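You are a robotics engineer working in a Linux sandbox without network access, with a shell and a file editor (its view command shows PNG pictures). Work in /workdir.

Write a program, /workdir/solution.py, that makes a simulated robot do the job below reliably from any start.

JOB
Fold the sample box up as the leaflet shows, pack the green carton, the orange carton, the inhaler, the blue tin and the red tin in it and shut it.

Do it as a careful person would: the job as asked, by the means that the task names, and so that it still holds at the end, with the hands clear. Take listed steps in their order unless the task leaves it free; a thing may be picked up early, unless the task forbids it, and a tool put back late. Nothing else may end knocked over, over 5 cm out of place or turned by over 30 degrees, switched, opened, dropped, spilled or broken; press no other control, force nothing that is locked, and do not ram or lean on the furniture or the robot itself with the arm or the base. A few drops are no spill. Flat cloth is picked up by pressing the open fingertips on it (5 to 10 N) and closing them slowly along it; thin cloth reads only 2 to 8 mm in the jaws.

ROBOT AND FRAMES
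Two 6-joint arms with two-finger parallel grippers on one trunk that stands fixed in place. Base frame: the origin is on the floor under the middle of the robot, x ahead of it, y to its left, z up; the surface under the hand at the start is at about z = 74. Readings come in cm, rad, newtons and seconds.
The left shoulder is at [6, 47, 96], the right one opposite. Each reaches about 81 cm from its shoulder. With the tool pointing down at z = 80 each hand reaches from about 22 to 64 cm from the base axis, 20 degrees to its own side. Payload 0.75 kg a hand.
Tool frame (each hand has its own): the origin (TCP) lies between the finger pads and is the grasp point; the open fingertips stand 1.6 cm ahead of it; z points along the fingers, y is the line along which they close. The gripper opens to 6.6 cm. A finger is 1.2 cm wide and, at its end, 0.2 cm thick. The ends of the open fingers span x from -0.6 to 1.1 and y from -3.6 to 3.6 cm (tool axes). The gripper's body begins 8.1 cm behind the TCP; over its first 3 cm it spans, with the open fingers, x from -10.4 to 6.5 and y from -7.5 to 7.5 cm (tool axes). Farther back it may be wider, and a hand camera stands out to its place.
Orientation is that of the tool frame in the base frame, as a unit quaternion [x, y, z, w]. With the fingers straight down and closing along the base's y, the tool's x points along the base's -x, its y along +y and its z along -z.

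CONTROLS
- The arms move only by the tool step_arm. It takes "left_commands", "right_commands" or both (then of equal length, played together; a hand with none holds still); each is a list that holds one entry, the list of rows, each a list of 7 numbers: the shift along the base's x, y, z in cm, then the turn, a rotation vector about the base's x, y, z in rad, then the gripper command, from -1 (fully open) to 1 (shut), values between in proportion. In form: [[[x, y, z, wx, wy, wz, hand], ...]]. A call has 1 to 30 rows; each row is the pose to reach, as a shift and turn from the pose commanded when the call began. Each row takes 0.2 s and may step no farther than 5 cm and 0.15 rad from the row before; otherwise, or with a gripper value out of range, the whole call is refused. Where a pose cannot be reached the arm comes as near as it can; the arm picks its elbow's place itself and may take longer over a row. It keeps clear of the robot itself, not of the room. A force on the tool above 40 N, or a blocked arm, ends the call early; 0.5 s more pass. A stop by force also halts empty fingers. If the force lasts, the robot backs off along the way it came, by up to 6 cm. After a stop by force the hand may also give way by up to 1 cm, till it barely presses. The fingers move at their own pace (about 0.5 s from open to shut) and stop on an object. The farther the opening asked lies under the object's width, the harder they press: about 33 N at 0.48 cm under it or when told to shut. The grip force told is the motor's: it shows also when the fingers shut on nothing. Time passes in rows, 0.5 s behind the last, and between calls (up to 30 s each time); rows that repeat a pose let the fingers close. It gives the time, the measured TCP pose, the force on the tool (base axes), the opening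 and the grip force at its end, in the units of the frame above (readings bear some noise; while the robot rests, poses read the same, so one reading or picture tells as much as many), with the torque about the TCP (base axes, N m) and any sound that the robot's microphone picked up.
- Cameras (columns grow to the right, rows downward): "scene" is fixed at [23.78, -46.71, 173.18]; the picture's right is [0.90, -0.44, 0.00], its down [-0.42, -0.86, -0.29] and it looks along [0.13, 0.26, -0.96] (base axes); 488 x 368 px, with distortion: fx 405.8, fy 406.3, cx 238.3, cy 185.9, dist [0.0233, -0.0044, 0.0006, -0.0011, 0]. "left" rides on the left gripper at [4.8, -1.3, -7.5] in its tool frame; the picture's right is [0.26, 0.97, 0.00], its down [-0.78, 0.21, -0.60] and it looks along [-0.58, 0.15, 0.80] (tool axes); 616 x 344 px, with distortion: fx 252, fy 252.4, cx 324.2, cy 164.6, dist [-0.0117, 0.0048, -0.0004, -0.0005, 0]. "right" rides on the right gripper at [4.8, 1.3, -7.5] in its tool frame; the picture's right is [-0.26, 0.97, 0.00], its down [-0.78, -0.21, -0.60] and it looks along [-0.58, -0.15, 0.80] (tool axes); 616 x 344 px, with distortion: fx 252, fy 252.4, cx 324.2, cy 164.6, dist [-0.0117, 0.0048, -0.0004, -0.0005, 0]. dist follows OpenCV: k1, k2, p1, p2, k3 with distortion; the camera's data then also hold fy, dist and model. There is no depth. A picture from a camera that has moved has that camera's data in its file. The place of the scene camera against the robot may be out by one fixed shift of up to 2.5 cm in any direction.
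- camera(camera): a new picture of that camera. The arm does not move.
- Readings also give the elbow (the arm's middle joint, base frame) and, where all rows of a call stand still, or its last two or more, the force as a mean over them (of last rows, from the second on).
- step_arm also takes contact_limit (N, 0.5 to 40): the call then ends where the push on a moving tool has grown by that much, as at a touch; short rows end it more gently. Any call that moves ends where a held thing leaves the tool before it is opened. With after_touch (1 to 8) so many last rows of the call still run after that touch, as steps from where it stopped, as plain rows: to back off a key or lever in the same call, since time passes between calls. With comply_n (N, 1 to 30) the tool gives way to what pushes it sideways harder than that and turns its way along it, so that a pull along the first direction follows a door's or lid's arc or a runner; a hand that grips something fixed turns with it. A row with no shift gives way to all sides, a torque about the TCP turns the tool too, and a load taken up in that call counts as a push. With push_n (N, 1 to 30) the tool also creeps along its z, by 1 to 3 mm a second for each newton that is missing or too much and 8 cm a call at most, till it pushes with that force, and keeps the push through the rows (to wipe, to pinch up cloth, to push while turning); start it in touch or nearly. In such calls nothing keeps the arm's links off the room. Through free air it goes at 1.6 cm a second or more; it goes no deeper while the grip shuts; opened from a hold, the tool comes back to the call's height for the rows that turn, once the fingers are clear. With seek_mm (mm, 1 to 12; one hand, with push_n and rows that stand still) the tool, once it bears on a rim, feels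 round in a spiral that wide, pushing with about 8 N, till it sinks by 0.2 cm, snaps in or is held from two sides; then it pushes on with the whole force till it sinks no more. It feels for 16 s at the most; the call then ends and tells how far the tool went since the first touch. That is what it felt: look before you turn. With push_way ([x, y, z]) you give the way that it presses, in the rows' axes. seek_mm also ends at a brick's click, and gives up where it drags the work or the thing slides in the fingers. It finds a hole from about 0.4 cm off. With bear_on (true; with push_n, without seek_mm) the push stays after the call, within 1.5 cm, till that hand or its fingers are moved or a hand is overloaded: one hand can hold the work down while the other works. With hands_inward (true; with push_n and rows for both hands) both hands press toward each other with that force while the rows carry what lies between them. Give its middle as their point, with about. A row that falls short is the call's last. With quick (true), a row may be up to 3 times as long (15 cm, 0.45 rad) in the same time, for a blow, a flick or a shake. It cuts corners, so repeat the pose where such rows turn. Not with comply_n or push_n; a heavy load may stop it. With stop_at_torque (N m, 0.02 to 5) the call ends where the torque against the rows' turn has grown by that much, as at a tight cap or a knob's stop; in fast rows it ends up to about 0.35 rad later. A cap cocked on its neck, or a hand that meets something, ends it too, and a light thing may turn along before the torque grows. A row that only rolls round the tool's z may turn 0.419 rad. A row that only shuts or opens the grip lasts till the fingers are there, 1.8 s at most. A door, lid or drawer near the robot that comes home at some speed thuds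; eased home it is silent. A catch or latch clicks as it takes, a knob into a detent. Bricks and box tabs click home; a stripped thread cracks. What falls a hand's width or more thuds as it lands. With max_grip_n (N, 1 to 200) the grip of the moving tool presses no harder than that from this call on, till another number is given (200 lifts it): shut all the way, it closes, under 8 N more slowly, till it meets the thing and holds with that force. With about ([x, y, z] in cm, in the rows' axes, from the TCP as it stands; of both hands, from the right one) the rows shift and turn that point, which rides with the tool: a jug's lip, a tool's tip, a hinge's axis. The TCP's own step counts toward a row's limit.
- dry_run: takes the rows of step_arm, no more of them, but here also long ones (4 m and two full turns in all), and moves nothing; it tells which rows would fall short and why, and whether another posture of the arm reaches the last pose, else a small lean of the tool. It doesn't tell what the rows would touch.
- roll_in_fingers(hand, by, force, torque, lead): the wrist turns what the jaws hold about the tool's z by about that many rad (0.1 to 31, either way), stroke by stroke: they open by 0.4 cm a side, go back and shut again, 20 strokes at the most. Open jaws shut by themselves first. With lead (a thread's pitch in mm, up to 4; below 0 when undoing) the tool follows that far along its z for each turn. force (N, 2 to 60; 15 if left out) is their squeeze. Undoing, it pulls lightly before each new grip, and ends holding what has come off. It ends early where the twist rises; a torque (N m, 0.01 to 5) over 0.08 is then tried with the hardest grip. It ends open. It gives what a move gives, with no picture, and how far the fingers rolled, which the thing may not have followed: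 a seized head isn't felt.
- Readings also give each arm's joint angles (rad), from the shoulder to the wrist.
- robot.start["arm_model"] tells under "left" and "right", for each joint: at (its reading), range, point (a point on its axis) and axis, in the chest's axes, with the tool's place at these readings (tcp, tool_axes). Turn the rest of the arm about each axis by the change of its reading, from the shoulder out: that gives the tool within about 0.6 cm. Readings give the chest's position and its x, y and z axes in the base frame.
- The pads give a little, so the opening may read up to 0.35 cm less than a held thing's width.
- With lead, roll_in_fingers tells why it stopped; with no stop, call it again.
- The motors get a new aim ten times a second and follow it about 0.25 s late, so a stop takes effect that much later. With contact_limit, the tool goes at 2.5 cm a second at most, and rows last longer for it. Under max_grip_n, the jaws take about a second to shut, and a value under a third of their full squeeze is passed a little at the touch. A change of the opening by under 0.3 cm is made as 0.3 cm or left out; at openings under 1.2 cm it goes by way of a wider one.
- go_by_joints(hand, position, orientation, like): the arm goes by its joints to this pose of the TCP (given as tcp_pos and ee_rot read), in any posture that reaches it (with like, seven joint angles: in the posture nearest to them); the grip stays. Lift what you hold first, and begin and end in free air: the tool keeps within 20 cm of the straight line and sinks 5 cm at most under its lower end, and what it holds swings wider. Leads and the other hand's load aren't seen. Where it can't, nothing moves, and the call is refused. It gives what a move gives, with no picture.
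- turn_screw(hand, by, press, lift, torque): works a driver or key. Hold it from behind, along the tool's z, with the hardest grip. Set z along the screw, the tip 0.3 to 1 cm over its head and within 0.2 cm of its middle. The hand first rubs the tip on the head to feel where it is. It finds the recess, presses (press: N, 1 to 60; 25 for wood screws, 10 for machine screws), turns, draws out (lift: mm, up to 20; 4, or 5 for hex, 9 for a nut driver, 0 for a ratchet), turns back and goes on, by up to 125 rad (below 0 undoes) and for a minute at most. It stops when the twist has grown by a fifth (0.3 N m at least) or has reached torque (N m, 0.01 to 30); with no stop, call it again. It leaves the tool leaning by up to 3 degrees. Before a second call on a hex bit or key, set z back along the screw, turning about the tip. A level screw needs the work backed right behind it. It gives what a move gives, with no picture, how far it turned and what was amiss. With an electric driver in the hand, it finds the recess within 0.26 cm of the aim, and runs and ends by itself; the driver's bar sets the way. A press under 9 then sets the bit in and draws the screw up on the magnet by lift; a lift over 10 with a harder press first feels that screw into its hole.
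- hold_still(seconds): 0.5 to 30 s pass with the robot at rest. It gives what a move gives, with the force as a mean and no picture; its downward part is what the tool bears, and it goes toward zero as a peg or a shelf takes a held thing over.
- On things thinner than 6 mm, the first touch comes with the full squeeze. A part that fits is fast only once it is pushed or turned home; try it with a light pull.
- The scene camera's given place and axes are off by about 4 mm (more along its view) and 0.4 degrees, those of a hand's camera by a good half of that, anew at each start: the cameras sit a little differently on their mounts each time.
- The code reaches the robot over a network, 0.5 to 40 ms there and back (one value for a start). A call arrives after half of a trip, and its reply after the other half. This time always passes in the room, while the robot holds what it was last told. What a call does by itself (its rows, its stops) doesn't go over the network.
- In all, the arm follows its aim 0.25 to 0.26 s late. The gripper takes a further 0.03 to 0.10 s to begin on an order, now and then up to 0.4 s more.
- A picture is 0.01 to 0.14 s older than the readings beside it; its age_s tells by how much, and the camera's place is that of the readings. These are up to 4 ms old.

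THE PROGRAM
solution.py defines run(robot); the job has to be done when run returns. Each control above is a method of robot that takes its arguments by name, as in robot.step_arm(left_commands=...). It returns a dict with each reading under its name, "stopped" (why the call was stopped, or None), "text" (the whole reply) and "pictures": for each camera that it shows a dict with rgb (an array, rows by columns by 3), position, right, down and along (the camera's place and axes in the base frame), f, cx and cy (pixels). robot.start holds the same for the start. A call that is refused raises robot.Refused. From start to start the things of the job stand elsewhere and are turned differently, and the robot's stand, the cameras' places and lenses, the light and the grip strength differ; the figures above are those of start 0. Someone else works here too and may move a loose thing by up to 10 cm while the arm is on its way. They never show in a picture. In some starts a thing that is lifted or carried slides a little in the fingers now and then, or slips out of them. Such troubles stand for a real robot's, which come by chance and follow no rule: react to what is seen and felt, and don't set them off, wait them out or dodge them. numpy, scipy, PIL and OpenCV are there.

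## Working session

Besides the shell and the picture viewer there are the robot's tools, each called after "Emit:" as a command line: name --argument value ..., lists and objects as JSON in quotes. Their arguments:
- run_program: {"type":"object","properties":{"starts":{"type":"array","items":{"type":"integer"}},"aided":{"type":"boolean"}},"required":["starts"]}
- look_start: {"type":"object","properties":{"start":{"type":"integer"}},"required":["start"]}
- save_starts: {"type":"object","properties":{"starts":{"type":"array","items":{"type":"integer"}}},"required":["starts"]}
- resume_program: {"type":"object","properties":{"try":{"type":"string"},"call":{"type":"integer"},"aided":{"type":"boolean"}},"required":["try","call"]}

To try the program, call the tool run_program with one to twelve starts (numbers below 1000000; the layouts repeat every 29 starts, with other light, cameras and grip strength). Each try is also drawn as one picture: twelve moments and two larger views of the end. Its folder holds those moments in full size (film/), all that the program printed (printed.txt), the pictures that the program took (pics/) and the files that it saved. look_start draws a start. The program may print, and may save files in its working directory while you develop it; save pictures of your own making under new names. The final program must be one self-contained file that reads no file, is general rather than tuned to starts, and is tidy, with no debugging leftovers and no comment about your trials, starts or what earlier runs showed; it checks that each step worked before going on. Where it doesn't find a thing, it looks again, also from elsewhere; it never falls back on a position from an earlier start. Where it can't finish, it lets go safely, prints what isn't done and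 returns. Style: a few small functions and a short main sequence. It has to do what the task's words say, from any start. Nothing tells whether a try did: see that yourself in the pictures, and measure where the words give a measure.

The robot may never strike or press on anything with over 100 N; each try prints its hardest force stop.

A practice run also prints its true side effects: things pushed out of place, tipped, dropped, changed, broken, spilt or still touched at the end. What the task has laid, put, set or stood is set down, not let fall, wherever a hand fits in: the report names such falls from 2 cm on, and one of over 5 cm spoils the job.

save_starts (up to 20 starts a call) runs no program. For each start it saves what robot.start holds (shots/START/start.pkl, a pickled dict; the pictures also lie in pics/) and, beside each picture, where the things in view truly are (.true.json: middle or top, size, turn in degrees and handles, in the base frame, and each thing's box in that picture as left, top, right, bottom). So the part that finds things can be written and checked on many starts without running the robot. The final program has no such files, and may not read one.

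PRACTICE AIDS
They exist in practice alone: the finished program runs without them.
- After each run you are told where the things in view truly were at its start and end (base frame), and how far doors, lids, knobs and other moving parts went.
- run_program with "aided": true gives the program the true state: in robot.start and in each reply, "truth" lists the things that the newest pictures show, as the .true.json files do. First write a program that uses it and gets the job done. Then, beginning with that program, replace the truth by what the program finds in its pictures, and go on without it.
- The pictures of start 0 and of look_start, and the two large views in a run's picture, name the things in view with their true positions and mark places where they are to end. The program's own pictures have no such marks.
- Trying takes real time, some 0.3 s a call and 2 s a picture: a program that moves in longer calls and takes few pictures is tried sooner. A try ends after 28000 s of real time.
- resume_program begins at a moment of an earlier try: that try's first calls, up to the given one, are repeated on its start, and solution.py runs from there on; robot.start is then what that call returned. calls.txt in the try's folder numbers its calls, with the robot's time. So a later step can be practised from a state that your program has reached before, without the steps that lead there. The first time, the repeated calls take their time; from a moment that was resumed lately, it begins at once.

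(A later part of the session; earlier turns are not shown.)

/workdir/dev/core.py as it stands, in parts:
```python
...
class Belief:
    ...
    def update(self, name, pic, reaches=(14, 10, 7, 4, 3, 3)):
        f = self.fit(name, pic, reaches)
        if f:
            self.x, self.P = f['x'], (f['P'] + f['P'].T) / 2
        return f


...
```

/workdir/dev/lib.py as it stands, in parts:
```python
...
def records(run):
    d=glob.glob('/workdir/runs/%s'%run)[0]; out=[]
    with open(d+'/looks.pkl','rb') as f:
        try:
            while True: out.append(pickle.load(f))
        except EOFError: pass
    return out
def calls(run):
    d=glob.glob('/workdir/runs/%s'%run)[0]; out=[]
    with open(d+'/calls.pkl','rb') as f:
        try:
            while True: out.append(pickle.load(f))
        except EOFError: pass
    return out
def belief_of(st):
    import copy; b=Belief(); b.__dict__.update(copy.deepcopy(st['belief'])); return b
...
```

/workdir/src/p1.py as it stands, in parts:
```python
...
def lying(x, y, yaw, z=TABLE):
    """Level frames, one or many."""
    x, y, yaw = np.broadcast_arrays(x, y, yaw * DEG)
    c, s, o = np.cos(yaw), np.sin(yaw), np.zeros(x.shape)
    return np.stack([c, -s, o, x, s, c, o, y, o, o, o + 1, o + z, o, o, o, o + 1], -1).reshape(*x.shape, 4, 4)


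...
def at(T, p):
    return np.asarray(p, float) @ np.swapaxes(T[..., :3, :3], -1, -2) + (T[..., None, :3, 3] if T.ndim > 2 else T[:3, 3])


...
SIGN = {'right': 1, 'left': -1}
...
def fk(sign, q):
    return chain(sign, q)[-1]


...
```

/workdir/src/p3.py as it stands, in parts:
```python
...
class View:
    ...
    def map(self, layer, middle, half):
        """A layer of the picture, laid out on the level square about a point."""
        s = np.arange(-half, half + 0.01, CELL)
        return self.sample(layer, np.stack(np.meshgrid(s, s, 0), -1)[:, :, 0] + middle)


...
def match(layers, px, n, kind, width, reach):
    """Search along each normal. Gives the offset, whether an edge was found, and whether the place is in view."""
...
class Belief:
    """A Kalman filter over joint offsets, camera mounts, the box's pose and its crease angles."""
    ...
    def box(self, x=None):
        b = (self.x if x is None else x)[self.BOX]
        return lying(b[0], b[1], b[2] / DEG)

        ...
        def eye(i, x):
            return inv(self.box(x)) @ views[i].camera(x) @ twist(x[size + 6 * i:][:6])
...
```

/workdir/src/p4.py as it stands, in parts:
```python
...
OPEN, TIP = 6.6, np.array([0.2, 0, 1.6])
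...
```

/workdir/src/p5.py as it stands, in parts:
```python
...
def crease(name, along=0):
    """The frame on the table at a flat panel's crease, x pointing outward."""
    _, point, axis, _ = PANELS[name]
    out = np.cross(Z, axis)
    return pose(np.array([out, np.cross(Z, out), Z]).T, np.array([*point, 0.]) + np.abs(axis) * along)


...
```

```bash
cd /workdir; cat dev/fold.py
```

```text
from devkit import *
import sys
def crease(name, along):
    """Frame on the table at a flat panel's crease: x outward, y along the crease."""
    _, point, axis, _ = PANELS[name]
    out=np.cross(axis,Z)*-1
    return pose(np.array([out,np.cross(Z,out),Z]).T, np.array([*point,0.])+np.abs(axis)*along)
class W:
    def __init__(s,robot,ck):
        sys.stdout=open('log.txt','w',buffering=1)
        s.d=d=Dev(robot,ck); s.R,s.L=d.R,d.L; s.tr=Track(d); s.tr(); s.robot=d.robot; s.old={}
    def st(s,a,label,C=np.eye(4)):
        s.tr(); Bi=inv(s.d.b.box()@C); T=Bi@a.pose(); w=a.opening()/2
        f=lambda p:'(%.1f %.1f %.1f)'%tuple(p)
        t=truth(s.robot); head,_,tail=t.partition('|'); new=dict(x.split('=') for x in tail.split())
        ch=' '.join('%s=%.0f'%(k,float(v)) for k,v in new.items() if abs(float(v)-float(s.old.get(k,0)))>0.9); s.old.update({k:v for k,v in new.items() if abs(float(v)-float(s.old.get(k,0)))>0.9})
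        print(s.robot.n,'t%.0f'%s.robot.last.get('t',0),label,f(at(T,TIP-Y*w)),f(at(T,TIP+Y*w)),'w%.2f g%.0f'%(a.opening(),a.reading[a.side+'_grip_force']),'F(%.0f %.0f %.0f)'%tuple(Bi[:3,:3]@a.reading[a.side+'_wrist_force']),head.replace('box ','').replace(' tilt 0',''),ch)
    def ang(s,n):
        if os.getcwd()=='/tmp/mock': s.old[n,]=s.old.get((n,),-18)+18*(1+(n not in('top','inner'))*(s.old.get((n,),-1)>=0)); return s.old[n,]
        for cam in ('right','scene','left',None):
            try: return tang(s.robot,n)
            except IndexError:
                if cam: s.pic(cam)
        print('unseen',n); return float(s.old.get(SHORT[n],82 if 'side' in n else 0))
    def pic(s,cam='left',label=''): s.d.look(cam,label,fit=False)
def S(C,side,phi,w,u,z=0.3):
    y=np.array([np.cos(phi*DEG),0,np.sin(phi*DEG)])
    return C@tool((y[2],0,-y[0]),-y*side,(u,0,z),side*w/2)
def pick_side(R,f):
    def cost(side):
        q=np.array([ik(R.sign,T) for T in f(side)])
        return 10*(np.abs(q[:,5]).max()>2.85 or np.ptp(q[:,5])>3.5)+0.5*np.abs(q[:,5]).max()+0.3*abs(q[0,5]-R.joints()[5])
    return min((1,-1),key=cost)
def travel(R,T,w,z=83):
    """Up, over and down to a place above T, rolling the way the wrist can."""
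    A=R.goal; up=lambda T:pose(T[:3,:3],(*T[:2,3],max(T[2,3],z+1.6)))
    qa,qb=ik(R.sign,up(A)),ik(R.sign,up(T))
    way=[pose(fk(R.sign,qa+(qb-qa)*f)[:3,:3],between(up(A),up(T),f)[:3,3]) for f in (1/3,2/3,1)]
    need(R.move(up(A),*[(P,w) for P in way],(T,w),free=True,speed=20))
class Stop(Exception): pass
def need(ok):
    if not ok: raise Stop()
def stroke(k,C0,L,th,side,first=True,zt=81,tilt=47,N=15):
    R=k.R; C=k.tr()@C0; edge=L*np.cos(th*DEG)+0.15*np.sin(th*DEG)
    def low(p,w,u,dz=0): return S(C,side,p,w,u,max(0.3,-w*np.sin(p*DEG))+dz),w
    def pivot(): return at(inv(C)@R.pose(),TIP+Y*side*R.opening()/2)[0]
    u=edge+0.5-6.6
    if first: travel(R,low(-4.5,6.6,u,2)[0],6.6,zt)
    if th<9:
        need(R.move(low(-4.5,6.6,u,1.2),free=True)); need(R.land(low(-4.5,6.6,u)[0])); k.st(R,'landed',C0)
        need(R.press(low(-4.5,6.6,u-0.4),low(-4.5,6.6,u-0.8),force=4,speed=3,rub=-5*C[:3,0],finger=-side*3.3,rest=1)); k.st(R,'edge',C0)
        u=pivot()
        need(R.press(low(-4.5,6.6,u),*[low(p,6.6-0.8*f,u+0.2*f) for p,f in zip(np.linspace(-4,-0.5,6),fractions(6))],force=N,speed=5,max_grip_n=11)); k.st(R,'caught',C0)
    else:
        need(R.move(low(-0.5,6.6,u,1.2),free=True)); need(R.land(low(-0.5,6.6,u)[0],finger=side*3.3)); k.st(R,'landed',C0)
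        u=pivot()
        need(R.press(low(0,6.6,u),low(1,5.9,u),force=N,speed=3,max_grip_n=11,finger=side*3.3,rest=2)); k.st(R,'caught',C0)
    w=R.opening(); u=pivot(); R.width=0
    ok=R.press((S(C,side,tilt,w-0.8,u),0),force=N,speed=7,finger=side*w/2,rest=8,holding=True); k.st(R,'stroke',C0)
    w=R.width=R.opening(); u=pivot()
    w=min(6.6,w+1)
    need(R.press((S(C,side,tilt,w,u),w),(S(C,side,3,6.6,u),6.6),force=3,finger=side*3,max_grip_n=200,speed=8))
    need(R.move((S(C,side,0,6.6,u,2),6.6),free=True)); k.st(R,'open',C0)
def fork(k,C0,L,th,side,first=False,zt=81,tilt=50):
    R=k.R; C=k.tr()@C0; edge=L*np.cos(th*DEG)+0.15*np.sin(th*DEG); a=min(2.5,5.9-edge)
    if first: travel(R,S(C,side,-2,6.6,-a,2),6.6,zt)
    need(R.move((S(C,side,-2,6.6,-a,0.6),6.6),free=True))
    need(R.move((S(C,side,-7,3.5,-0.5,0.7),3.5),(S(C,side,0,0.3,-0.15,0.7),0.3),0,speed=6,max_grip_n=200)); k.st(R,'forked',C0)
    def bent(p): return S(C,side,p,0.3,-0.15-0.6*np.sin(p*DEG),0.7)
    need(R.move(bent(tilt),rest=12,speed=8)); k.st(R,'bent',C0)
    need(R.move(bent(0),(S(C,side,-5,3,-1.0,1.2),3),speed=10)); k.st(R,'open',C0)
def fourbar(k,C0,L,th,side,end=150,first=False,zt=81,N=18,r=3.2,amax=4.8):
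    R=k.R; C=k.tr()@C0; edge=L*np.cos(th*DEG)+0.15*np.sin(th*DEG); a=min(amax,5.9-edge)
    def on(t):
        v=np.array([r*np.cos(t*DEG)+0.15*np.sin(t*DEG)+a,r*np.sin(t*DEG)-0.15*np.cos(t*DEG)-0.15]); w=norm(v)
        return S(C,side,np.arctan2(v[1],v[0])/DEG,w,-a),w
    way=[on(t) for t in np.linspace(85,end,6)]
    if first: travel(R,S(C,side,0,6.6,-a,7),6.6,zt)
    need(R.move((S(C,side,2,6.6,-a,1.5),6.6),free=True)); need(R.land(S(C,side,2,6.6,-a),finger=side*3))
    need(R.press((S(C,side,5,a+1.2,-a),a+1.2),way[0],force=4,speed=6,finger=side*3)); k.st(R,'around',C0)
    need(R.press(*way[:4],force=13,speed=5,finger=side*1.5)); k.st(R,'half',C0)
    need(R.press(*way[3:],force=N,speed=4,finger=side*0,rest=12)); k.st(R,'fourbar',C0)
    need(R.press(way[4],way[2],way[0],(S(C,side,10,6.6,-a),6.6),force=3,finger=side*2,speed=8))
    need(R.move(S(C,side,0,6.6,-a,2),free=True)); k.st(R,'open',C0)
def lift(k,name,along,L,goal=70,angle=None,zt=81,tilt=50,**kw):
    R=k.R; C0=crease(name,along); angle=angle or (lambda:k.ang(name))
    side=pick_side(R,lambda s:[S(k.tr()@C0,s,p,6.6,0) for p in (0,45)])
    for n in range(6):
        th=angle()
        if th>goal: return
        if th<60: stroke(k,C0,L,th,side,n==0,zt)
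        elif th<0: pass
        else: fourbar(k,C0,L,th,side,first=n==0,zt=zt,**kw)
    raise Stop()
def ear(k,name,end=138,r=3.0,N=15):
    R=k.R; su=1 if 'far' in name else -1; sv=1 if 'front' in name else -1
    def polar(th,r): return np.array([su*(9.15-r*np.sin(th*DEG)),sv*(6.83+r*np.cos(th*DEG)),0])
    out=4.68*np.cos(max(65,k.ang(name.split()[0]+' side'))*DEG)+2.1
    Pv=polar(end+4,r); B=k.tr(); du=abs(Pv[0]-su*(9.15+out)); dv=np.sqrt(6.6**2-du**2)-(6.83-abs(Pv[1]))
    th0,r0=-np.arctan2(out,dv)/DEG,np.hypot(out,dv)
    def T(side,f,z=0.3):
        v=polar(th0+(end-4-th0)*f,r0+(r-r0)*min(1,2*f)**2)-Pv; w=min(6.6,norm(v))
        return S(B@pose(rot(Z*np.arctan2(v[1],v[0])),Pv),side,4-8*max(0,f-0.8)*5,w,0,z),w
    side=pick_side(R,lambda s:[T(s,t)[0] for t in (0,1)])
    travel(R,T(side,0,6.5)[0],6.6,82.5); R.settle(0.2)
    need(R.move(T(side,0,1.2),free=True)); need(R.move(T(side,0),speed=5,push=-6*Z,finger=side*3)); k.st(R,'touch')
    way=[T(side,t) for t in np.linspace(0,1,12)]
    need(R.press(*way,force=N,finger=side*1.5,rest=12,speed=9)); k.st(R,'swept')
    need(R.move(*way[-2:-8:-1],push=-8*Z,finger=side*1.5)); k.st(R,'back')
    need(R.move(shift(0,0,7)@R.goal)); k.st(R,'up')
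def drag(k,dx,dy=0):
    B=k.tr(); side=pick_side(k.R,lambda s:[S(B,s,0,6.6,0)]); T=S(B,side,0,6.6,-3.3)
    travel(k.R,shift(0,0,1)@T,6.6,81); need(k.R.move(T,speed=5))
    need(k.R.press(T,shift(dx,dy,0)@T,force=6,speed=8)); need(k.R.move(shift(0,0,2)@k.R.goal)); k.st(k.R,'dragged')

def carry(k,goal,name='far side',along=0,zt=84):
    R=k.R; C0=crease(name,along); th=k.ang(name); B=k.tr()
    def T(B,side,w): return S(B@C0,side,0,w,2.6*np.cos(th*DEG)-w/2,2.6)
    side=pick_side(R,lambda s:[T(B,s,3),T(goal,s,3)])
    if norm((R.goal-T(B,side,3))[:3])>3: travel(R,shift(0,0,3)@T(B,side,3),3,zt)
    need(R.move((T(B,side,3),3),0)); need(R.move(T(goal,side,0.3),speed=8)); need(R.move(3,shift(0,0,3.5)@T(goal,side,3))); k.st(R,'carried')
def scan(k):
    R=k.R; rb=k.robot._r
    for side in (1,-1):
        out=[]
        for y in (-5,-15,-25,-35,-45,-55):
            C=pose(rot(Z*np.pi),(0,y,74)); lo,hi=18,32
            for it in range(5):
                x=(lo+hi)/2; T=S(shift(x,0,0)@C,side,-4.5,6.6,-1.4,0.52); up=shift(3,0,12)@T; A=R.aim
                qa,qb=ik(1,shift(0,0,12)@A),ik(1,up)
                rows=[[*(P[:3,3]-A[:3,3]),*rotvec(P[:3,:3]@A[:3,:3].T),-1] for P in [fk(1,qa+(qb-qa)*f) for f in (0,.33,.67,1)]+[T]]
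                t=rb.dry_run(right_commands=[rows])['text']
                if 'body' in t or 'short by' in t: lo=x
                else: hi=x
            out.append(round(hi,1))
        print('crease min x',side,out,t[:200])

def firm(k,name,L=4.87):
    R=k.R; C0=crease(name,0); th=k.ang(name); C=k.tr()@C0
    if th>80: return
    side=pick_side(R,lambda s:[S(C,s,0,3,0)])
    travel(R,S(C,side,0,5,L*np.cos(th*DEG)-3,5.5),5,82.5)
    need(R.move((S(C,side,0,5,-1.2,1),5),(S(C,side,0,0.3,-0.15,1),0.3),0,S(C,side,14,0.3,-0.35,1),rest=6)); k.st(R,'firm',C0)
    need(R.move((S(C,side,0,4,-1.5,1.5),4),shift(0,0,5)@S(C,side,0,4,-1.5,1.5))); k.st(R,'open',C0)
def vfold(k):
    R=k.R; C0=shift(0,0.34,0)@crease('top',0); ang=lambda:k.ang('top')+k.ang('inner')
    side=pick_side(R,lambda s:[S(k.tr()@C0,s,p,6.6,0) for p in (0,45)])
    for n in range(6):
        th=ang()
        if th>80: return
        if th<30: stroke(k,C0,5.03,th,side,n==0,82.5)
        elif th<62: fork(k,C0,5.03,th,side,n==0,82.5,tilt=47)
        else: fourbar(k,C0,5.03,th,side,first=n==0,zt=82.5,end=152)
    raise Stop()
def fwall(k):
    R=k.R; C0=crease('front',0)
    side=pick_side(R,lambda s:[S(k.tr()@C0,s,p,6.6,0) for p in (0,45)])
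    for n in range(4):
        th=k.ang('front')
        if th>40: return
        stroke(k,C0,5.55-0.55*min(1,th/30),th,side,n==0,82.5)
    raise Stop()

def roll(k,path,first=True):
    R=k.R; C0=shift(0,-7.16,0)@crease('front',0); C=k.tr()@C0
    side=pick_side(R,lambda s:[S(C,s,p,6.6,0) for p in (0,30)])
    for n,(v,z,p,w) in enumerate(path):
        T=S(C,side,p,w,v,z)
        if n==0 and first: travel(R,T,w,85)
        else: need(R.move((T,w),speed=5))
        k.st(R,'roll',C0)
def e2(a): return np.array([np.cos(a*DEG),np.sin(a*DEG)])
def tuck(k,p0=-44,bite=1.1,T1=214,first=True,split=True):
    R=k.R; C0=shift(0,-7.16,0)@crease('front',0); C=k.tr()@C0
    F0=k.ang('front'); top=k.ang('top'); T0=F0+top+k.ang('inner')
    side=pick_side(R,lambda s:[S(C,s,p,6.6,0) for p in (-45,0,45)])
    def edge(F,T): return np.array([7.16,0.15])+4.9*e2(F)+0.68*e2(min(T-4,F+100))+4.69*e2(T)
    def hand(E,p,w,bite,gap=0):
        tip=E+bite*e2(p-90)-gap*e2(p); return S(C,side,p,w,*tip)
    E0=edge(F0,T0)
    travel(R,hand(E0,p0,6.6,-1.5,0.55),6.6,85); R.settle(0.15)
    need(R.move(hand(E0,p0,6.6,bite,0.55),speed=5)); k.st(R,'round',C0)
    need(R.move(0,max_grip_n=200)); k.st(R,'gripped',C0); w=R.opening()
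    if not 4.6<w<5.9 and os.getcwd()!='/tmp/mock': raise Stop()
    def go(way,label):
        ok=R.move(*way,speed=6,holding=label not in('down','shut')); k.st(R,label,C0); need(ok)
    way=[hand(edge(F0+(84-F0)*f,T0+(T1-T0)*f)+(0,0.2),p0+(T1-T0)*f,w,bite) for f in fractions(8)]
    for i in range(4): go(way[2*i:2*i+2],'turn')
    E=edge(84,T1); go([hand(E,p,4.9,bite) for p in (25,10,0)],'upright')
    go([hand(edge(88,232),-5,3.8,bite-0.1)],'down')
    go([S(C,side,-8,2.4,4.9,0.8),S(C,side,0,0.9,6.3,0.9)],'shut')
    R.move(R.goal,rest=5); k.st(R,'held',C0)
    R.width=R.opening(); need(R.move(3,shift(0,0,6)@R.goal)); k.st(R,'open',C0)
def pin(k,v=-3,lean=35,w=3,N=15):
    R=k.R; B=k.tr(); T=B@tool((0,np.sin(lean*DEG),-np.cos(lean*DEG)),X,(0,v,0.45))
    travel(R,shift(0,0,7)@T,w,84); need(R.move(shift(0,0,0.6)@T,free=True))
    need(R.press(T,T,T,force=5,speed=5)); need(R.press(T,force=N,rest=4,bear_on=True)); k.st(R,'pinned')
def roll2(k):
    L=k.L; C0=shift(0,-7.16,0)@crease('front',0); C=k.tr()@C0; F0=k.ang('front')
    side=pick_side(L,lambda s:[S(C,s,p,6.6,0) for p in (-45,0)])
    def low(P,p,w): return S(C,side,p,w,*(P-w*e2(p))),w
    def wall(F,r): return np.array([7.16,0.15])+r*e2(F)+0.15*e2(F-90)
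    def go(label,*way,push=(0,0),**kw):
        ok=L.follow(*way,speed=6,push=C[:3,:3]@(push[0],0,push[1]),**kw); k.st(L,label,C0); need(ok)
    r=3.6; P=wall(F0,r)+0.75*e2(-42)
    travel(L,low(P+5*e2(48),-42,6.6)[0],6.6,86); L.settle(0.2)
    go('around',low(P,-42,6.6))
    go('push',*[low(wall(F,r),-43,6.6) for F in (F0,58,70)])
    go('push',*[low(wall(F,r),-45,6.6) for F in (80,90)])
    def over(T,p,rho=3.9,gap=0):
        U=np.array([6.48,5.05])+rho*e2(T)+0.15*e2(T-90); w=(7.3-U[0])/np.cos(p*DEG)-gap
        return S(C,side,p,w,*U),w
    go('over',low(wall(90,r),-47,6.0),low(wall(90,r),-47,5.6))
    go('160',over(160,-36))
    go('175',over(175,-27))
    go('190',over(190,-20))
    go('205',over(205,-14))
    go('220',over(220,-9,gap=0.2))
    go('240',over(240,-3,gap=0.3))
    go('255',over(255,0,gap=0.4))
    go('270',over(270,0,gap=1),rest=5,tries=1)
    L.width=L.opening(); go('open',3,tries=1); go('up',shift(0,0,7)@L.goal)

def unpin(k,a):
    a.move(shift(0,0,1.5)@a.pose()); a.move(shift(0,0,8)@a.goal,free=True)
def park(k,a):
    travel(a,pose(DOWN,(32,-32*a.sign,98)),6.6,90)

def leaning(deg): return np.array([0,-np.sin(deg*DEG),-np.cos(deg*DEG)])
def lidframe(back,lid):
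    a=np.zeros(len(NAMES)); a[NAMES.index('back')]=back*DEG; a[NAMES.index('lid')]=lid*DEG
    return panel_frames(a)[NAMES.index('lid')]
def hold(k,v=-1,lean=35):
    L=k.L; B=k.tr()
    f=lambda s:B@tool(leaning(lean),s*X,(-9.15,v,2.6)); T=f(pick_side(L,lambda s:[f(s)])); print('hold x axis',T[:3,0])
    travel(L,T@shift(0,0,-5),3,84); L.settle(0.2); need(L.move(T,0,max_grip_n=200)); need(L.press(T,force=10,rest=4,bear_on=True)); k.st(L,'held')
def raise_lid(k,lean=-45,end=92):
    R=k.R; B=k.tr(); th=93
    def f(s,b,l=0): return B@lidframe(b,l)@tool(leaning(lean),s*X,(8.68+2.4*np.cos(th*DEG),-19.5,2.0))
    s=pick_side(R,lambda s:[f(s,0),f(s,90)]); T=f(s,0); print('x axis',T[:3,0])
    travel(R,T@shift(0,0,-5),3,84); R.settle(0.2); need(R.move(T,0,max_grip_n=200)); k.st(R,'pinched')
    for b in (20,45,70,end):
        need(R.move(f(s,b-10,4),f(s,b,4),speed=8,holding=True)); k.st(R,'raised')
    need(R.move(*[f(s,b,2) for b in (80,65,52)],speed=10)); k.st(R,'back')
    need(R.move(3,R.goal@shift(0,0,-6))); k.st(R,'let go')
def let_go(k,a,d=6):
    need(a.move(3,a.goal@shift(0,0,-d),free=True))
def backstop(k,lean=45,z=4):
    L=k.L; B=k.tr()
    f=lambda s:B@tool(leaning(lean),s*X,(0,7.5,z)); T=f(pick_side(L,lambda s:[f(s)]))
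    travel(L,shift(*B[:3,1]*2)@T,6.6,84); L.settle(0.2); need(L.move(T,speed=5)); k.st(L,'backstop')
def shut(k,rho=4.6):
    R=k.R; B=k.tr(); b0,l0=k.ang('back') or 48,k.ang('lid') or 3
    def f(s,b,l,gap=0):
        return B@tool(leaning(-65+35*max(0,b+l-70)/110),s*X,at(lidframe(b,l),(0,-12.04-rho,-0.25-gap)))
    s=pick_side(R,lambda s:[f(s,b0,l0),f(s,90,90)]); T=f(s,b0,l0,1); print('x axis',T[:3,0])
    travel(R,shift(*B[:3,1]*-11)@T,6.6,97); need(R.move(T,free=True)); R.settle(0.2)
    for b,l in ((b0,l0),(70,l0+3),(90,l0+8),(90,30),(90,45),(90,60),(90,70),(90,80),(90,90)):
        ok=R.follow(f(s,b,l),speed=6,tries=2); k.st(R,'%d %d'%(b,l)); need(ok)
        if l in(45,70,90): k.pic('left'); k.pic('right')

def hold(k,u=-3.5,v=-0.5,lean=30):
    L=k.L; B=k.tr()
    f=lambda s:B@tool(leaning(lean),s*X,(u,v,0.45)); T=f(pick_side(L,lambda s:[f(s)])); print('hold x axis',T[:3,0])
    travel(L,T@shift(0,0,-8),3,84); L.settle(0.2); need(L.land(T)); need(L.press(T,force=14,rest=4,bear_on=True)); k.st(L,'held')

def spread(k,su,phi=25):
    R=k.R; C=k.tr()@pose(rot(Z*(90-9*su)*DEG),(su*6.0,-9.9,0))
    side=pick_side(R,lambda s:[S(C,s,phi,6.6,0)])
    travel(R,S(C,side,phi,0.2,0,6.5),0.2,84); R.settle(0.2); need(R.land(S(C,side,phi,0.2,0))); k.st(R,'landed')
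    need(R.press((S(C,side,phi,6.6,0),6.6),force=10,finger=side*2,speed=4,rest=10)); k.st(R,'spread')
    need(R.press((S(C,side,phi,3,0),3),force=4,finger=side*2,speed=6))
    need(R.move(shift(0,0,7)@R.goal,free=True)); k.st(R,'up')

def hold(k,u=-4,v=-1,lean=23):
    L=k.L; B=k.tr()
    T=max((B@tool(leaning(lean),s*Y,(u,v,0.4)) for s in (1,-1)),key=lambda T:-T[0,0]); print('hold x axis',T[:3,0],ik(-1,T))
    travel(L,T@shift(0,0,-8),0.2,84); L.settle(0.2); need(L.land(T)); need(L.press(T,force=14,rest=4,bear_on=True)); k.st(L,'held')
def raise_lid(k,lean=-45):
    R=k.R; B=k.tr()
    def f(s,b,l=0): return B@lidframe(b,l)@tool(leaning(lean),s*X,(8.6,-19.5,2.0))
    s=pick_side(R,lambda s:[f(s,0),f(s,90)]); T=f(s,0); print('x axis',T[:3,0])
    travel(R,T@shift(0,0,-5),3,84); R.settle(0.2); need(R.move(T,0,max_grip_n=200)); k.st(R,'pinched')
    need(R.move(*[f(s,b,4) for b in range(10,81,10)],speed=8,holding=True)); k.st(R,'raised')
    need(R.follow(f(s,90,4),speed=6,holding=True,tries=2,rest=7)); k.st(R,'raised'); k.pic('scene'); k.pic('left'); k.st(R,'raised')
    need(R.move(*[f(s,b,95-b) for b in (80,70,60,50,40,28)],speed=8,rest=12)); k.st(R,'lid bent')
    need(R.move(f(s,34,50),f(s,40,33),speed=8)); k.st(R,'back')
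    need(R.move(3,R.goal@shift(0,0,-6))); k.st(R,'let go')
def shut(k,rho=5):
    R=k.R; B=k.tr(); b0,l0=k.ang('back') or 40,k.ang('lid') or 30
    def f(s,b,l,gap=0):
        return B@tool(leaning(-55+30*max(0,b+l-70)/110),s*X,at(lidframe(b,l),(0,-12.04-rho,-0.25-gap)))
    s=pick_side(R,lambda s:[f(s,b0,l0),f(s,90,90)]); T=f(s,b0,l0,1); print('x axis',T[:3,0],b0,l0)
    travel(R,shift(*B[:3,1]*-5)@T,6.6,97); need(R.move(T,free=True)); R.settle(0.2)
    for b,l in ((b0,l0),(65,l0+3),(90,l0+6),(90,50),(90,60),(90,70),(90,80),(90,90)):
        ok=R.follow(f(s,b,l),speed=6,tries=2); k.st(R,'%d %d'%(b,l)); need(ok)
        if l in(50,70,90): k.pic('left'); k.pic('right')

def flapframe(b,l,f):
    a=np.zeros(len(NAMES)); a[NAMES.index('back')]=b*DEG; a[NAMES.index('lid')]=l*DEG; a[NAMES.index('flap')]=f*DEG
    return panel_frames(a)[NAMES.index('flap')]
def lower(k,rho=4.2,l1=62):
    R=k.R; B=k.tr(); b0,l0=k.ang('back') or 40,k.ang('lid') or 30
    def spot(b,l,gap=0): return at(lidframe(b,l),(0,-12.04-rho,-0.25-gap))
    def f(s,b,l,gap=0): return B@tool(leaning(-55+25*max(0,b+l-70)/75),s*X,spot(b,l,gap))
    def astride(t,l,lean,w): return B@tool(leaning(-lean),t*Y,spot(90,l),t*w/2),w
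    s=pick_side(R,lambda s:[f(s,b0,l0),f(s,90,55)]); T=f(s,b0,l0,1)
    t=min((1,-1),key=lambda t:abs(ik(1,astride(t,55,25,0.2)[0])[5]-ik(1,f(s,90,55))[5])+abs(ik(1,astride(t,55,25,0.2)[0])[5]))
    travel(R,shift(*B[:3,1]*-5)@T,0.2,97); need(R.move(T,free=True)); R.settle(0.2)
    for b,l in ((b0,l0),(65,l0+3),(90,l0+10),(90,55)):
        ok=R.follow(f(s,b,l),speed=6,tries=2); k.st(R,'%d %d'%(b,l)); need(ok)
    need(R.move(astride(t,55,25,0.2),astride(t,55,25,6.4),speed=8)); k.st(R,'rolled')
    for v in (-8.2,-7.5):
        d=spot(90,l1)[1:]-(v,4.1); need(R.follow(astride(t,l1,np.arctan2(d[1],d[0])/DEG,norm(d)),speed=6,tries=2)); k.st(R,'astride')
def tuck(k,l1=62,r=2.2):
    L=k.L; B=k.tr(); f0=k.ang('flap'); s=np.sign(L.goal[:3,1]@B[:3,0])
    def T(p,lean=45): return B@tool(leaning(lean),s*X,p)
    def on(l,f,gap=0): return T(at(flapframe(90,l,f),(0,-25.36-r,-0.25-gap)))
    need(L.move(T((0,10.5,5)),T((0,10.5,10.5)),on(l1,f0,1.2),free=True)); L.settle(0.2); k.st(L,'ready')
    for l,f in ((l1,f0),(l1,80),(l1+2,95),(l1+4,108),(l1+9,108),(l1+14,104)):
        ok=L.follow(on(l,f),speed=5,tries=2); k.st(L,'%d %d'%(l,f)); need(ok)
    k.pic('left'); k.pic('right')
    need(L.move(L.goal@shift(0,0,-2),speed=5)); k.st(L,'off')
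    need(L.move(T((0,7,10.5),30),T((0,4,10),30),free=True)); k.st(L,'over')
    need(L.move(T((0,4,5.3),30),speed=5)); k.st(L,'down'); need(L.press(L.goal,force=5,rest=4)); k.st(L,'pressed')
    unpin(k,L); k.st(L,'left up')
    R=k.R; need(R.move(6.6,shift(*-B[:3,1]+Z)@R.goal,shift(*-4*B[:3,1]+8*Z)@R.goal,free=True)); k.st(R,'right up')

def tuck(k,l1=62,r=2.2,rho=4.2):
    L,R=k.L,k.R; B=k.tr(); f0=k.ang('flap'); s=np.sign(L.goal[:3,1]@B[:3,0]); t=np.sign(R.goal[:3,1]@B[:3,1])
    def T(p,lean=45): return B@tool(leaning(lean),s*X,p)
    def on(l,f,gap=0): return T(at(flapframe(90,l,f),(0,-25.36-r,-0.25-gap)))
    def astride(l):
        U=at(lidframe(90,l),(0,-12.04-rho,-0.25)); d=U[1:]-(-7.5,4.1); w=norm(d)
        return B@tool(leaning(-np.arctan2(d[1],d[0])/DEG),t*Y,U,t*w/2),w
    need(L.move(T((0,10.5,5)),T((0,10.5,10.5)),on(l1,f0,1.2),free=True)); L.settle(0.2); k.st(L,'ready')
    for l,f in ((l1,85),(l1+4,108),(l1+9,108),(l1+14,104)):
        ok=L.follow(on(l,f),speed=5,tries=2); k.st(L,'%d %d'%(l,f)); need(ok)
        if l>l1: need(R.follow(astride(l),speed=5,tries=2)); k.st(R,'right')
    k.pic('left'); k.pic('right')
    need(L.move(L.goal@shift(0,0,-2),speed=5)); k.st(L,'off')
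    need(R.follow(astride(84),astride(92),speed=5)); k.st(R,'down')
    need(R.move(6.6,shift(*-0.3*B[:3,1]+Z)@R.goal)); k.st(R,'right up')
    need(R.move(shift(*-4*B[:3,1]+8*Z)@R.goal,free=True)); k.st(R,'right up')
```

```bash
cd /workdir; cat > dev/cl.py <<'EOF'
"""cl.py RUN t0 t1 [crease] : calls with the fingertips in the (true box) crease frame"""
from lib import *
run,t0,t1=sys.argv[1],float(sys.argv[2]),float(sys.argv[3])
C=crease(sys.argv[4]) if len(sys.argv)>4 else np.eye(4)
recs=records(run); st=min(recs,key=lambda r:abs(r['after']['t']-t0))['after']; b=belief_of(st)
tb=st['truth']['sample box']; old={}
for t,name,kw,r,br,who in calls(run):
    if not t0<=t<=t1: continue
    side='left' if 'left_commands' in kw else 'right'
    m=re.match(r'\((\S+) (\S+) (\S+)\) tilt (\S+) (.*)',br)
    if m:
        B=lying(*map(float,m.groups()[:3])); new=dict(x.split('=') for x in m[5].split())
        if 'off' not in old: old['off']=inv(B)@b.box()
        ch=' '.join('%s=%s'%kv for kv in new.items() if old.get(kv[0])!=kv[1]); old.update(new); B=B@old['off']
    else: B,ch=b.box(),''
    T=inv(B@C)@fk(SIGN[side],np.delete(r[side+'_joint angles'],2)+b.x[Belief.JOINTS[side]]); w=r[side+'_gripper_width']
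    f=lambda p:'(%.1f %.1f %.1f)'%tuple(p)
    o={k:v for k,v in kw.items() if 'commands' not in k and k!='push_way'}
    print('%.1f'%t,side[0],who[:8],'n%d'%len(kw[side+'_commands'][0]),' '.join('%s=%s'%(k[:4],v) for k,v in o.items()),f(at(T,TIP-Y*w/2)),f(at(T,TIP+Y*w/2)),'w%.2f g%.0f'%(w,r[side+'_grip_force']),'F(%.0f %.0f %.0f)'%tuple((B@C)[:3,:3].T@r[side+'_wrist_force']),m and '[%s %s %s t%s]'%m.groups()[:4],ch,'STOP' if r['stopped'] else '')
EOF
cd dev; python cl.py 079_start5 119 140 'far side'; echo; python cl.py 079_start11 121 137 'far side'; echo; python cl.py 079_start5 689 701 'near wing'; echo; python cl.py 079_start3 155 167 'near side';  python cl.py 079_start3 199 217 'near side'
```

```text
119.5 r travel n8  (3.8 -9.2 13.8) (-2.8 -9.2 13.8) w6.60 g0 F(11 5 -2) [34.5 -15.5 7.5 t0] FS=72 FFE=-1 FBE=-1 
122.0 r travel n6  (2.2 -0.0 7.4) (-4.4 -0.0 7.3) w6.60 g0 F(1 2 3) [34.5 -15.5 7.5 t0]  
123.1 r bend_ove n3  (2.4 -0.1 1.8) (-4.1 -0.1 1.6) w6.60 g0 F(1 0 4) [34.5 -15.5 7.5 t0]  
123.8 r land n1  (2.4 -0.0 1.3) (-4.2 -0.0 1.1) w6.60 g0 F(2 1 3) [34.5 -15.5 7.5 t0]  
125.3 r press n5 push=4 (2.2 -0.2 0.6) (-4.4 -0.2 0.4) w6.60 g0 F(-6 -4 9) [34.5 -15.5 7.5 t0]  
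127.3 r press n7 push=4 (0.1 -0.0 3.4) (-4.5 -0.1 0.5) w5.45 g0 F(2 2 10) [34.7 -15.4 6.9 t0] FS=102 
129.0 r press n5 push=13 (-1.8 -0.1 2.8) (-4.1 -0.1 0.5) w3.28 g0 F(5 3 15) [34.6 -15.5 7.5 t0] FS=131 
133.0 r press n15 push=18 (-2.4 -0.1 2.0) (-3.9 -0.1 0.7) w1.98 g2 F(1 -0 3) [34.6 -15.5 7.5 t0] FS=147 FFE=-30 FBE=-30 STOP
134.4 r press n2 push=18 (-2.2 -0.1 1.8) (-3.6 -0.1 0.5) w1.85 g4 F(-1 -6 28) [34.6 -15.5 7.5 t0] FS=149 FFE=-38 FBE=-38 
136.9 r press n10 push=3 (2.7 -0.2 1.5) (-3.7 -0.1 0.4) w6.53 g0 F(-6 -5 4) [33.8 -15.7 7.5 t0] FS=86 FFE=-15 FBE=-15 
137.8 r bend_ove n2  (3.3 0.2 2.7) (-3.3 0.3 2.6) w6.57 g0 F(-9 -6 2) [33.8 -15.7 7.5 t0]  
139.9 r travel n8  (4.1 -9.2 13.6) (-2.5 -9.1 13.6) w6.57 g0 F(10 4 -3) [33.8 -15.7 7.5 t0]  

121.1 r travel n7  (4.2 -8.9 14.4) (-2.4 -8.8 14.4) w6.61 g0 F(8 5 -2) [31.8 -22.8 -5.7 t0] FS=64 
123.7 r travel n6  (3.0 -0.2 7.5) (-3.6 -0.2 7.5) w6.61 g0 F(-0 0 4) [31.8 -22.8 -5.7 t0]  
124.8 r bend_ove n3  (3.1 -0.0 2.2) (-3.5 -0.1 2.0) w6.61 g0 F(1 1 3) [31.8 -22.8 -5.7 t0]  
125.5 r land n1  (3.0 -0.1 1.4) (-3.6 -0.1 1.2) w6.61 g0 F(2 1 4) [31.8 -22.8 -5.7 t0]  
127.0 r press n5 push=4 (2.9 -0.2 0.5) (-3.7 -0.2 0.3) w6.61 g0 F(-1 -2 15) [31.8 -22.8 -5.7 t0]  
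129.2 r press n8 push=4 (0.7 -0.3 3.4) (-3.4 -0.2 0.5) w5.04 g0 F(2 -0 9) [31.8 -22.8 -5.8 t0] FS=95 
131.6 r press n7 push=13 (-1.6 -0.3 2.8) (-3.4 -0.3 0.5) w2.91 g0 F(6 2 12) [31.9 -22.8 -5.7 t0] FS=129 
132.8 r press n15 push=18 (-2.3 -0.2 2.4) (-3.4 -0.2 0.7) w2.07 g21 F(-3 -1 6) [31.9 -22.8 -5.1 t1] FS=141 FFE=-11 FBE=-11 NS=1 STOP
133.8 r let_go n2 max_=200 (-1.4 -0.3 3.3) (-3.4 -0.3 0.4) w3.50 g0 F(1 2 6) [31.7 -22.8 -5.1 t0] FS=124 
135.0 r let_go n1  (-1.4 -0.4 5.1) (-3.4 -0.3 2.1) w3.58 g2 F(2 5 -8) [31.8 -22.7 -5.1 t1] back=-1 FS=122 
136.3 r let_go n4  (-1.5 -0.3 13.0) (-3.5 -0.2 10.0) w3.58 g2 F(1 3 -6) [32.0 -22.7 -5.2 t9] back=-2 FS=119 NS=-1 

689.8 r travel n6  (-12.1 9.2 13.4) (-5.5 9.2 13.3) w6.59 g0 F(-6 -7 -3) [38.4 -9.0 0.0 t0] front=89 top=86 inner=93 flap=56 FS=90 FFE=90 FBE=68 FW=96 NS=90 NFE=90 NBE=64 NW=1 
692.4 r travel n7  (-2.3 20.0 2.5) (4.2 20.0 2.0) w6.59 g0 F(-1 -1 2) [38.4 -9.0 0.0 t0]  
693.1 r stroke n1  (-2.2 20.1 1.7) (4.4 20.0 1.2) w6.59 g0 F(-2 -1 4) [38.4 -9.0 0.0 t0]  
693.8 r land n1  (-2.1 20.1 1.1) (4.5 20.1 0.6) w6.59 g0 F(-1 -0 4) [38.4 -9.0 0.0 t0]  
695.4 r press n5 push=4 (-1.9 20.2 0.5) (4.7 20.3 0.0) w6.60 g0 F(-1 0 12) [38.4 -9.0 0.0 t0]  
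696.5 r press n3 push=4 (-2.8 20.0 0.7) (3.8 19.9 0.2) w6.59 g0 F(4 3 4) [38.6 -9.0 0.6 t0]  
697.6 r press n9 push=15 max_=11 (-2.7 20.1 0.5) (3.8 20.0 0.0) w6.60 g0 F(1 1 6) [38.6 -9.0 0.6 t0]  STOP
698.3 r let_go n1 max_=200 (-2.7 20.1 0.5) (3.8 20.0 0.0) w6.60 g0 F(-2 -1 5) [38.6 -9.0 0.6 t0]  
699.0 r let_go n1  (-2.9 20.0 2.3) (3.6 19.9 1.7) w6.59 g0 F(-1 0 -5) [38.6 -9.0 0.6 t0]  
700.4 r let_go n4  (-3.0 19.8 10.5) (3.6 19.7 9.9) w6.59 g0 F(-2 0 -6) [38.6 -9.0 0.6 t0]  

155.3 r travel n6  (-12.4 9.2 13.3) (-5.8 9.2 13.3) w6.60 g0 F(-8 -2 -1) [39.7 -25.3 9.7 t0] FS=84 FFE=-19 FBE=-20 
157.8 r travel n7  (-0.7 0.0 2.6) (5.8 0.0 2.1) w6.60 g0 F(-2 -1 3) [39.7 -25.3 9.7 t0]  
158.6 r stroke n1  (-1.0 -0.0 1.7) (5.5 -0.0 1.2) w6.60 g0 F(3 2 4) [39.7 -25.3 9.7 t0]  
159.3 r land n1  (-1.2 0.1 1.2) (5.4 0.1 0.7) w6.60 g0 F(4 3 3) [39.7 -25.3 9.7 t0]  
160.9 r press n5 push=4 (-1.1 0.2 0.6) (5.5 0.1 0.1) w6.60 g0 F(1 1 18) [39.7 -25.3 9.7 t0]  
162.0 r press n3 push=4 (-1.7 -0.1 0.8) (4.9 -0.0 0.2) w6.60 g1 F(5 2 3) [40.3 -25.2 9.2 t0]  
163.2 r press n9 push=15 max_=11 (-1.7 -0.1 0.6) (4.9 -0.0 0.1) w6.60 g0 F(-1 -1 4) [40.3 -25.2 9.2 t0]  STOP
163.9 r let_go n1 max_=200 (-1.7 0.0 0.7) (4.9 -0.0 0.1) w6.60 g0 F(1 -0 0) [40.3 -25.2 9.2 t0]  
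164.7 r let_go n1  (-1.9 0.0 2.5) (4.7 -0.0 1.9) w6.60 g0 F(-2 1 -6) [40.3 -25.2 9.2 t0]  
166.0 r let_go n4  (-2.1 -0.2 10.5) (4.5 -0.2 9.9) w6.60 g0 F(1 0 -6) [40.3 -25.2 9.2 t0]  
199.0 r let_go n4  (-2.1 -0.3 10.7) (4.5 -0.2 9.9) w6.60 g0 F(-0 -1 -5) [43.1 -25.1 6.3 t0] FS=84 FFE=-19 FBE=-20 
201.8 r travel n7  (-1.3 -0.0 2.6) (5.3 -0.0 2.0) w6.60 g0 F(-2 -0 3) [43.1 -25.1 6.3 t0]  
202.5 r stroke n1  (-1.2 -0.0 1.7) (5.4 -0.0 1.1) w6.60 g0 F(4 2 3) [43.1 -25.1 6.3 t0]  
203.3 r land n1  (-1.4 -0.2 1.3) (5.1 -0.2 0.7) w6.60 g0 F(2 1 3) [43.1 -25.1 6.3 t0]  
204.8 r press n5 push=4 (-1.0 0.1 0.6) (5.5 0.1 0.1) w6.60 g1 F(2 1 14) [43.1 -25.1 6.3 t0]  
206.0 r press n3 push=4 (-1.7 -0.1 0.7) (4.8 0.1 0.1) w6.60 g0 F(4 2 4) [43.8 -25.1 5.1 t0]  
208.3 r press n9 push=15 max_=11 (-1.2 -0.0 0.3) (4.8 0.2 0.3) w6.04 g8 F(6 3 19) [43.8 -25.1 5.1 t0] NS=2 
211.9 r press n15 push=15 (-0.1 0.3 0.8) (1.5 0.3 2.6) w2.39 g0 F(2 1 3) [43.6 -25.2 5.7 t0] FS=83 NS=23 
214.2 r press n9 push=3 max_=200 (0.1 0.3 0.5) (6.7 0.3 1.0) w6.60 g0 F(-7 -4 -3) [43.3 -25.2 6.3 t0]  
214.9 r stroke n1  (-0.5 -0.2 3.5) (6.1 -0.2 3.5) w6.60 g0 F(-4 -3 -4) [43.3 -25.2 6.3 t0]  
216.9 r travel n7  (-3.3 9.2 13.7) (3.3 9.2 13.6) w6.60 g0 F(-4 -1 -3) [43.3 -25.2 6.3 t0]  
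```

```bash
cd /workdir; grep -l fourbar runs/*/log.txt | tail -5; grep -h -B3 -A1 'fourbar' $(grep -l fourbar runs/*/log.txt | tail -4) | cut -c1-150 | head -60
```

```text
runs/054_start5/log.txt
runs/055_start5/log.txt
runs/064_start5/log.txt
runs/069_start5/log.txt
runs/070_start5/log.txt
239 t335 open (-0.8 0.1 2.6) (5.8 0.4 2.7) w6.60 g0 F(-13 6 3) [35.2, -15.6, 74.1] -7  top=64 inner=5 FFE=70 NFE=76 NBE=69
241 t339 around (-3.9 -0.2 0.5) (0.6 -0.2 3.5) w5.36 g0 F(4 -3 9) [35.2, -15.5, 74.2] -7  top=89 inner=7
242 t342 half (-3.8 -0.3 0.5) (-1.7 -0.2 2.9) w3.26 g0 F(6 -4 14) [35.0, -15.6, 74.2] -8  top=116 inner=11 FFE=72
243 t345 fourbar (-3.7 -0.3 0.5) (-2.6 -0.3 1.9) w1.76 g0 F(4 -2 21) [35.0, -15.6, 74.2] -8  top=141 FFE=90 NFE=90
245 t348 open (-3.6 -0.1 1.6) (3.0 -0.1 1.6) w6.57 g0 F(-10 5 2) [34.9, -15.8, 74.2] -8  top=78 inner=6 FFE=70 NS=82 NFE=77
--
365 t563 open (1.9 0.2 0.8) (-1.1 0.3 1.1) w2.99 g0 F(-6 -3 2) [35.3, -12.3, 74.2] -4  FW=76
369 t569 around (0.0 -0.0 2.8) (-5.0 0.0 0.3) w5.66 g0 F(-3 -1 14) [35.4, -12.3, 74.2] -4  FW=105
370 t570 half (-2.0 -0.1 2.2) (-4.8 -0.0 0.4) w3.38 g0 F(6 2 12) [35.4, -12.3, 74.2] -5  FW=139
371 t575 fourbar (-2.8 -0.1 0.7) (-4.9 -0.1 0.3) w2.11 g0 F(-0 -1 17) [35.2, -12.3, 74.2] -5  FW=172
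373 t579 open (3.1 0.4 1.7) (-3.5 0.1 1.7) w6.60 g0 F(-6 -3 1) [34.8, -12.2, 74.2] -7  FW=97
--
405 t643 open (-4.8 0.5 1.7) (1.8 0.8 1.8) w6.60 g0 F(-5 -3 -5) [33.6, -13.0, 82.2] 8 tilt 58  back=-1 lid=-2 FS=89 NW=73
409 t648 around (-0.4 0.5 0.3) (4.5 0.4 2.9) w5.51 g0 F(4 1 7) [36.8, -12.1, 74.2] 7  
410 t650 half (-0.4 0.5 0.3) (2.1 0.5 2.1) w3.09 g0 F(6 1 12) [36.7, -12.2, 74.2] 6  
411 t654 fourbar (-0.3 0.5 0.2) (1.3 0.5 0.6) w1.68 g0 F(0 -1 16) [36.8, -12.2, 74.2] 6  NW=78
413 t658 open (-0.4 0.2 2.3) (6.2 -0.0 2.3) w6.58 g0 F(-6 -1 -6) [37.0, -12.1, 74.1] 7  NS=89 NW=74
417 t662 around (-4.4 0.2 0.3) (0.7 0.2 3.0) w5.75 g0 F(9 2 10) [36.9, -12.1, 74.2] 7  NW=85
418 t664 half (-4.1 0.2 0.3) (-1.5 0.2 2.2) w3.16 g0 F(11 3 11) [36.9, -12.1, 74.2] 7  NW=124
419 t668 fourbar (-4.1 0.1 0.2) (-2.3 0.1 0.7) w1.89 g0 F(0 -1 17) [36.9, -12.1, 74.2] 7  NW=166
421 t672 open (-2.4 0.0 2.5) (4.2 -0.4 2.5) w6.60 g0 F(-6 -2 -5) [37.7, -11.5, 74.2] 11  NW=93
--
resumed at 423
428 t684 around (0.8 -0.2 3.0) (-3.7 -0.2 0.3) w5.24 g0 F(4 -7 10) [37.7, -11.4, 74.2] 11  front=90 top=82 inner=97 flap=90 FBE=70 FW=97 NBE=65 NW=93
429 t686 half (-0.9 -0.4 2.0) (-2.8 -0.4 0.3) w2.57 g0 F(4 -5 14) [37.7, -11.1, 74.2] 11  flap=124
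430 t690 fourbar (-1.2 -0.3 1.1) (-2.8 -0.3 0.8) w1.62 g16 F(5 -4 14) [37.7, -11.1, 74.2] 11  flap=142
432 t694 open (6.0 0.3 2.7) (-0.6 0.2 2.6) w6.60 g0 F(-1 8 -4) [37.1, -8.1, 74.2] 11  flap=80 NS=89 NFE=90
436 t699 around (0.6 -0.2 3.0) (-4.7 -0.2 0.3) w5.92 g0 F(3 -6 9) [37.2, -8.2, 74.2] 11  flap=91
437 t700 half (-1.6 -0.2 2.1) (-4.3 -0.3 0.3) w3.25 g0 F(3 -1 12) [37.2, -8.2, 74.2] 11  flap=132
438 t705 fourbar (-2.3 -0.2 0.5) (-4.4 -0.2 0.3) w2.15 g2 F(1 5 15) [37.2, -8.2, 74.2] 11  flap=172
440 t709 open (2.1 0.3 2.8) (-4.5 0.2 2.7) w6.58 g0 F(-3 9 -5) [37.1, -7.8, 74.2] 10  flap=98
```

```bash
cd /workdir; grep -h -A1 -E '(fourbar|bent).*[FN]S=1' runs/*/log.txt | cut -c1-150 | tail -24; ls runs/079_start5 runs/079_start5/film | head -40; grep -n "def fork" -A8 dev/fold.py | head -3; ls runs | head -100 | tr '\n' ' '
```

```text
65 t107 fourbar (-0.8 0.3 1.6) (-2.0 0.3 0.5) w1.59 g0 F(6 4 17) [31.3, -15.9, 74.1] 3  FS=133
67 t110 open (5.3 0.6 2.0) (-1.3 0.6 2.0) w6.60 g0 F(-8 -6 1) [30.6, -16.2, 74.1] 3  FS=74
--
58 t98 bent (-0.6 0.1 1.3) (-0.8 0.1 1.1) w0.33 g7 F(1 3 6) [34.5, -15.6, 74.1] 4  FS=134
59 t101 open (1.7 -0.4 1.0) (-1.3 -0.3 1.3) w3.03 g0 F(-9 -6 2) [34.6, -15.8, 74.1] 6  FS=75
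--
141 t140 bent (-0.7 -0.1 0.9) (-0.5 -0.1 1.0) w0.20 g28 F(8 5 4) [40.1, -15.1, 74.3] 0 tilt 1  NS=137 NFE=-3 NBE=-3
142 t142 open (-1.4 -0.1 1.2) (1.6 -0.0 0.9) w3.00 g0 F(-6 -7 -5) [39.8, -15.2, 74.2] -1  NS=76 NFE=-1 NBE=-1
--
146 t151 fourbar (-3.9 0.0 0.4) (-1.8 0.0 1.6) w2.50 g4 F(-1 -2 17) [39.7, -15.2, 74.1] -1  FS=74 NS=139 NFE=-9 NBE=-9
148 t154 open (-4.3 -0.2 2.2) (2.3 -0.2 2.2) w6.60 g0 F(-5 -8 -3) [40.1, -15.3, 74.2] -1  NS=80 NFE=-0 NBE=-0
--
146 t151 fourbar (-4.2 0.3 0.5) (-2.7 0.2 1.8) w2.05 g8 F(2 3 24) [39.6, -15.2, 74.1] -1  FS=74 NS=147 NFE=-24 NBE=-24
148 t154 open (-4.5 -0.1 2.3) (2.1 -0.1 2.3) w6.60 g0 F(-6 -8 -3) [39.9, -15.2, 74.2] -1  NS=84 NFE=-6 NBE=-6
--
147 t153 fourbar (-4.0 0.0 0.5) (-2.4 0.0 1.8) w2.04 g7 F(3 1 20) [39.7, -15.3, 74.1] -1  NS=145 NFE=-19 NBE=-19
149 t156 open (-4.5 -0.1 2.3) (2.1 -0.1 2.3) w6.60 g0 F(-6 -7 -4) [40.0, -15.3, 74.1] -1  NS=83 NFE=-3 NBE=-3
--
158 t167 fourbar (-2.5 -0.1 2.0) (-4.2 -0.1 0.5) w2.24 g8 F(1 -1 25) [40.1, -15.4, 74.1] -1  FS=148 FFE=-25 FBE=-25
160 t171 open (2.4 0.0 1.5) (-4.2 -0.0 1.5) w6.58 g0 F(-8 -7 2) [39.8, -15.4, 74.1] -1  FS=84 FFE=-6 FBE=-6
runs/079_start5:
calls.pkl
calls.txt
film
film.png
log.txt
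looks.pkl
pics
printed.txt
solution.py

runs/079_start5/film:
00_0s.png
01_61s.png
02_117s.png
03_172s.png
04_289s.png
05_378s.png
06_479s.png
07_593s.png
08_700s.png
09_733s.png
10_765s.png
11_787s.png
64:def fork(k,C0,L,th,side,first=False,zt=81,tilt=50):
65-    R=k.R; C=k.tr()@C0; edge=L*np.cos(th*DEG)+0.15*np.sin(th*DEG); a=min(2.5,5.9-edge)
66-    if first: travel(R,S(C,side,-2,6.6,-a,2),6.6,zt)
003_start4 004_start30 005_start30 006_start29 007_start10 007_start3 007_start32 008_start3 009_start10 010_start10 011_start10 012_start10 013_start10 014_start10 015_start10 016_start10 017_start10 018_start34 018_start5 019_start5 020_start5 021_start5 022_start5 023_start5 024_start5 025_start5 026_start5 027_start5 028_start5 029_start5 030_start5 031_start5 032_start5 033_start5 034_start5 035_start5 036_start10 036_start3 036_start4 036_start5 037_start5 038_start5 039_start5 040_start5 041_start5 042_start5 043_start5 044_start5 045_start5 046_start5 047_start5 048_start5 049_start5 050_start5 051_start5 052_start5 053_start5 054_start5 055_start5 056_start5 057_start5 058_start5 059_start5 060_start5 061_start5 062_start5 063_start5 064_start5 065_start5 066_start5 067_start5 068_start5 069_start5 070_start5 071_start5 072_start5 073_start5 074_start5 075_start5 076_start5 077_start5 078_start0 078_start14 078_start19 078_start2 078_start24 078_start25 078_start26 078_start6 079_start0 079_start11 079_start14 079_start18 079_start21 079_start25 079_start3 079_start5 
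```

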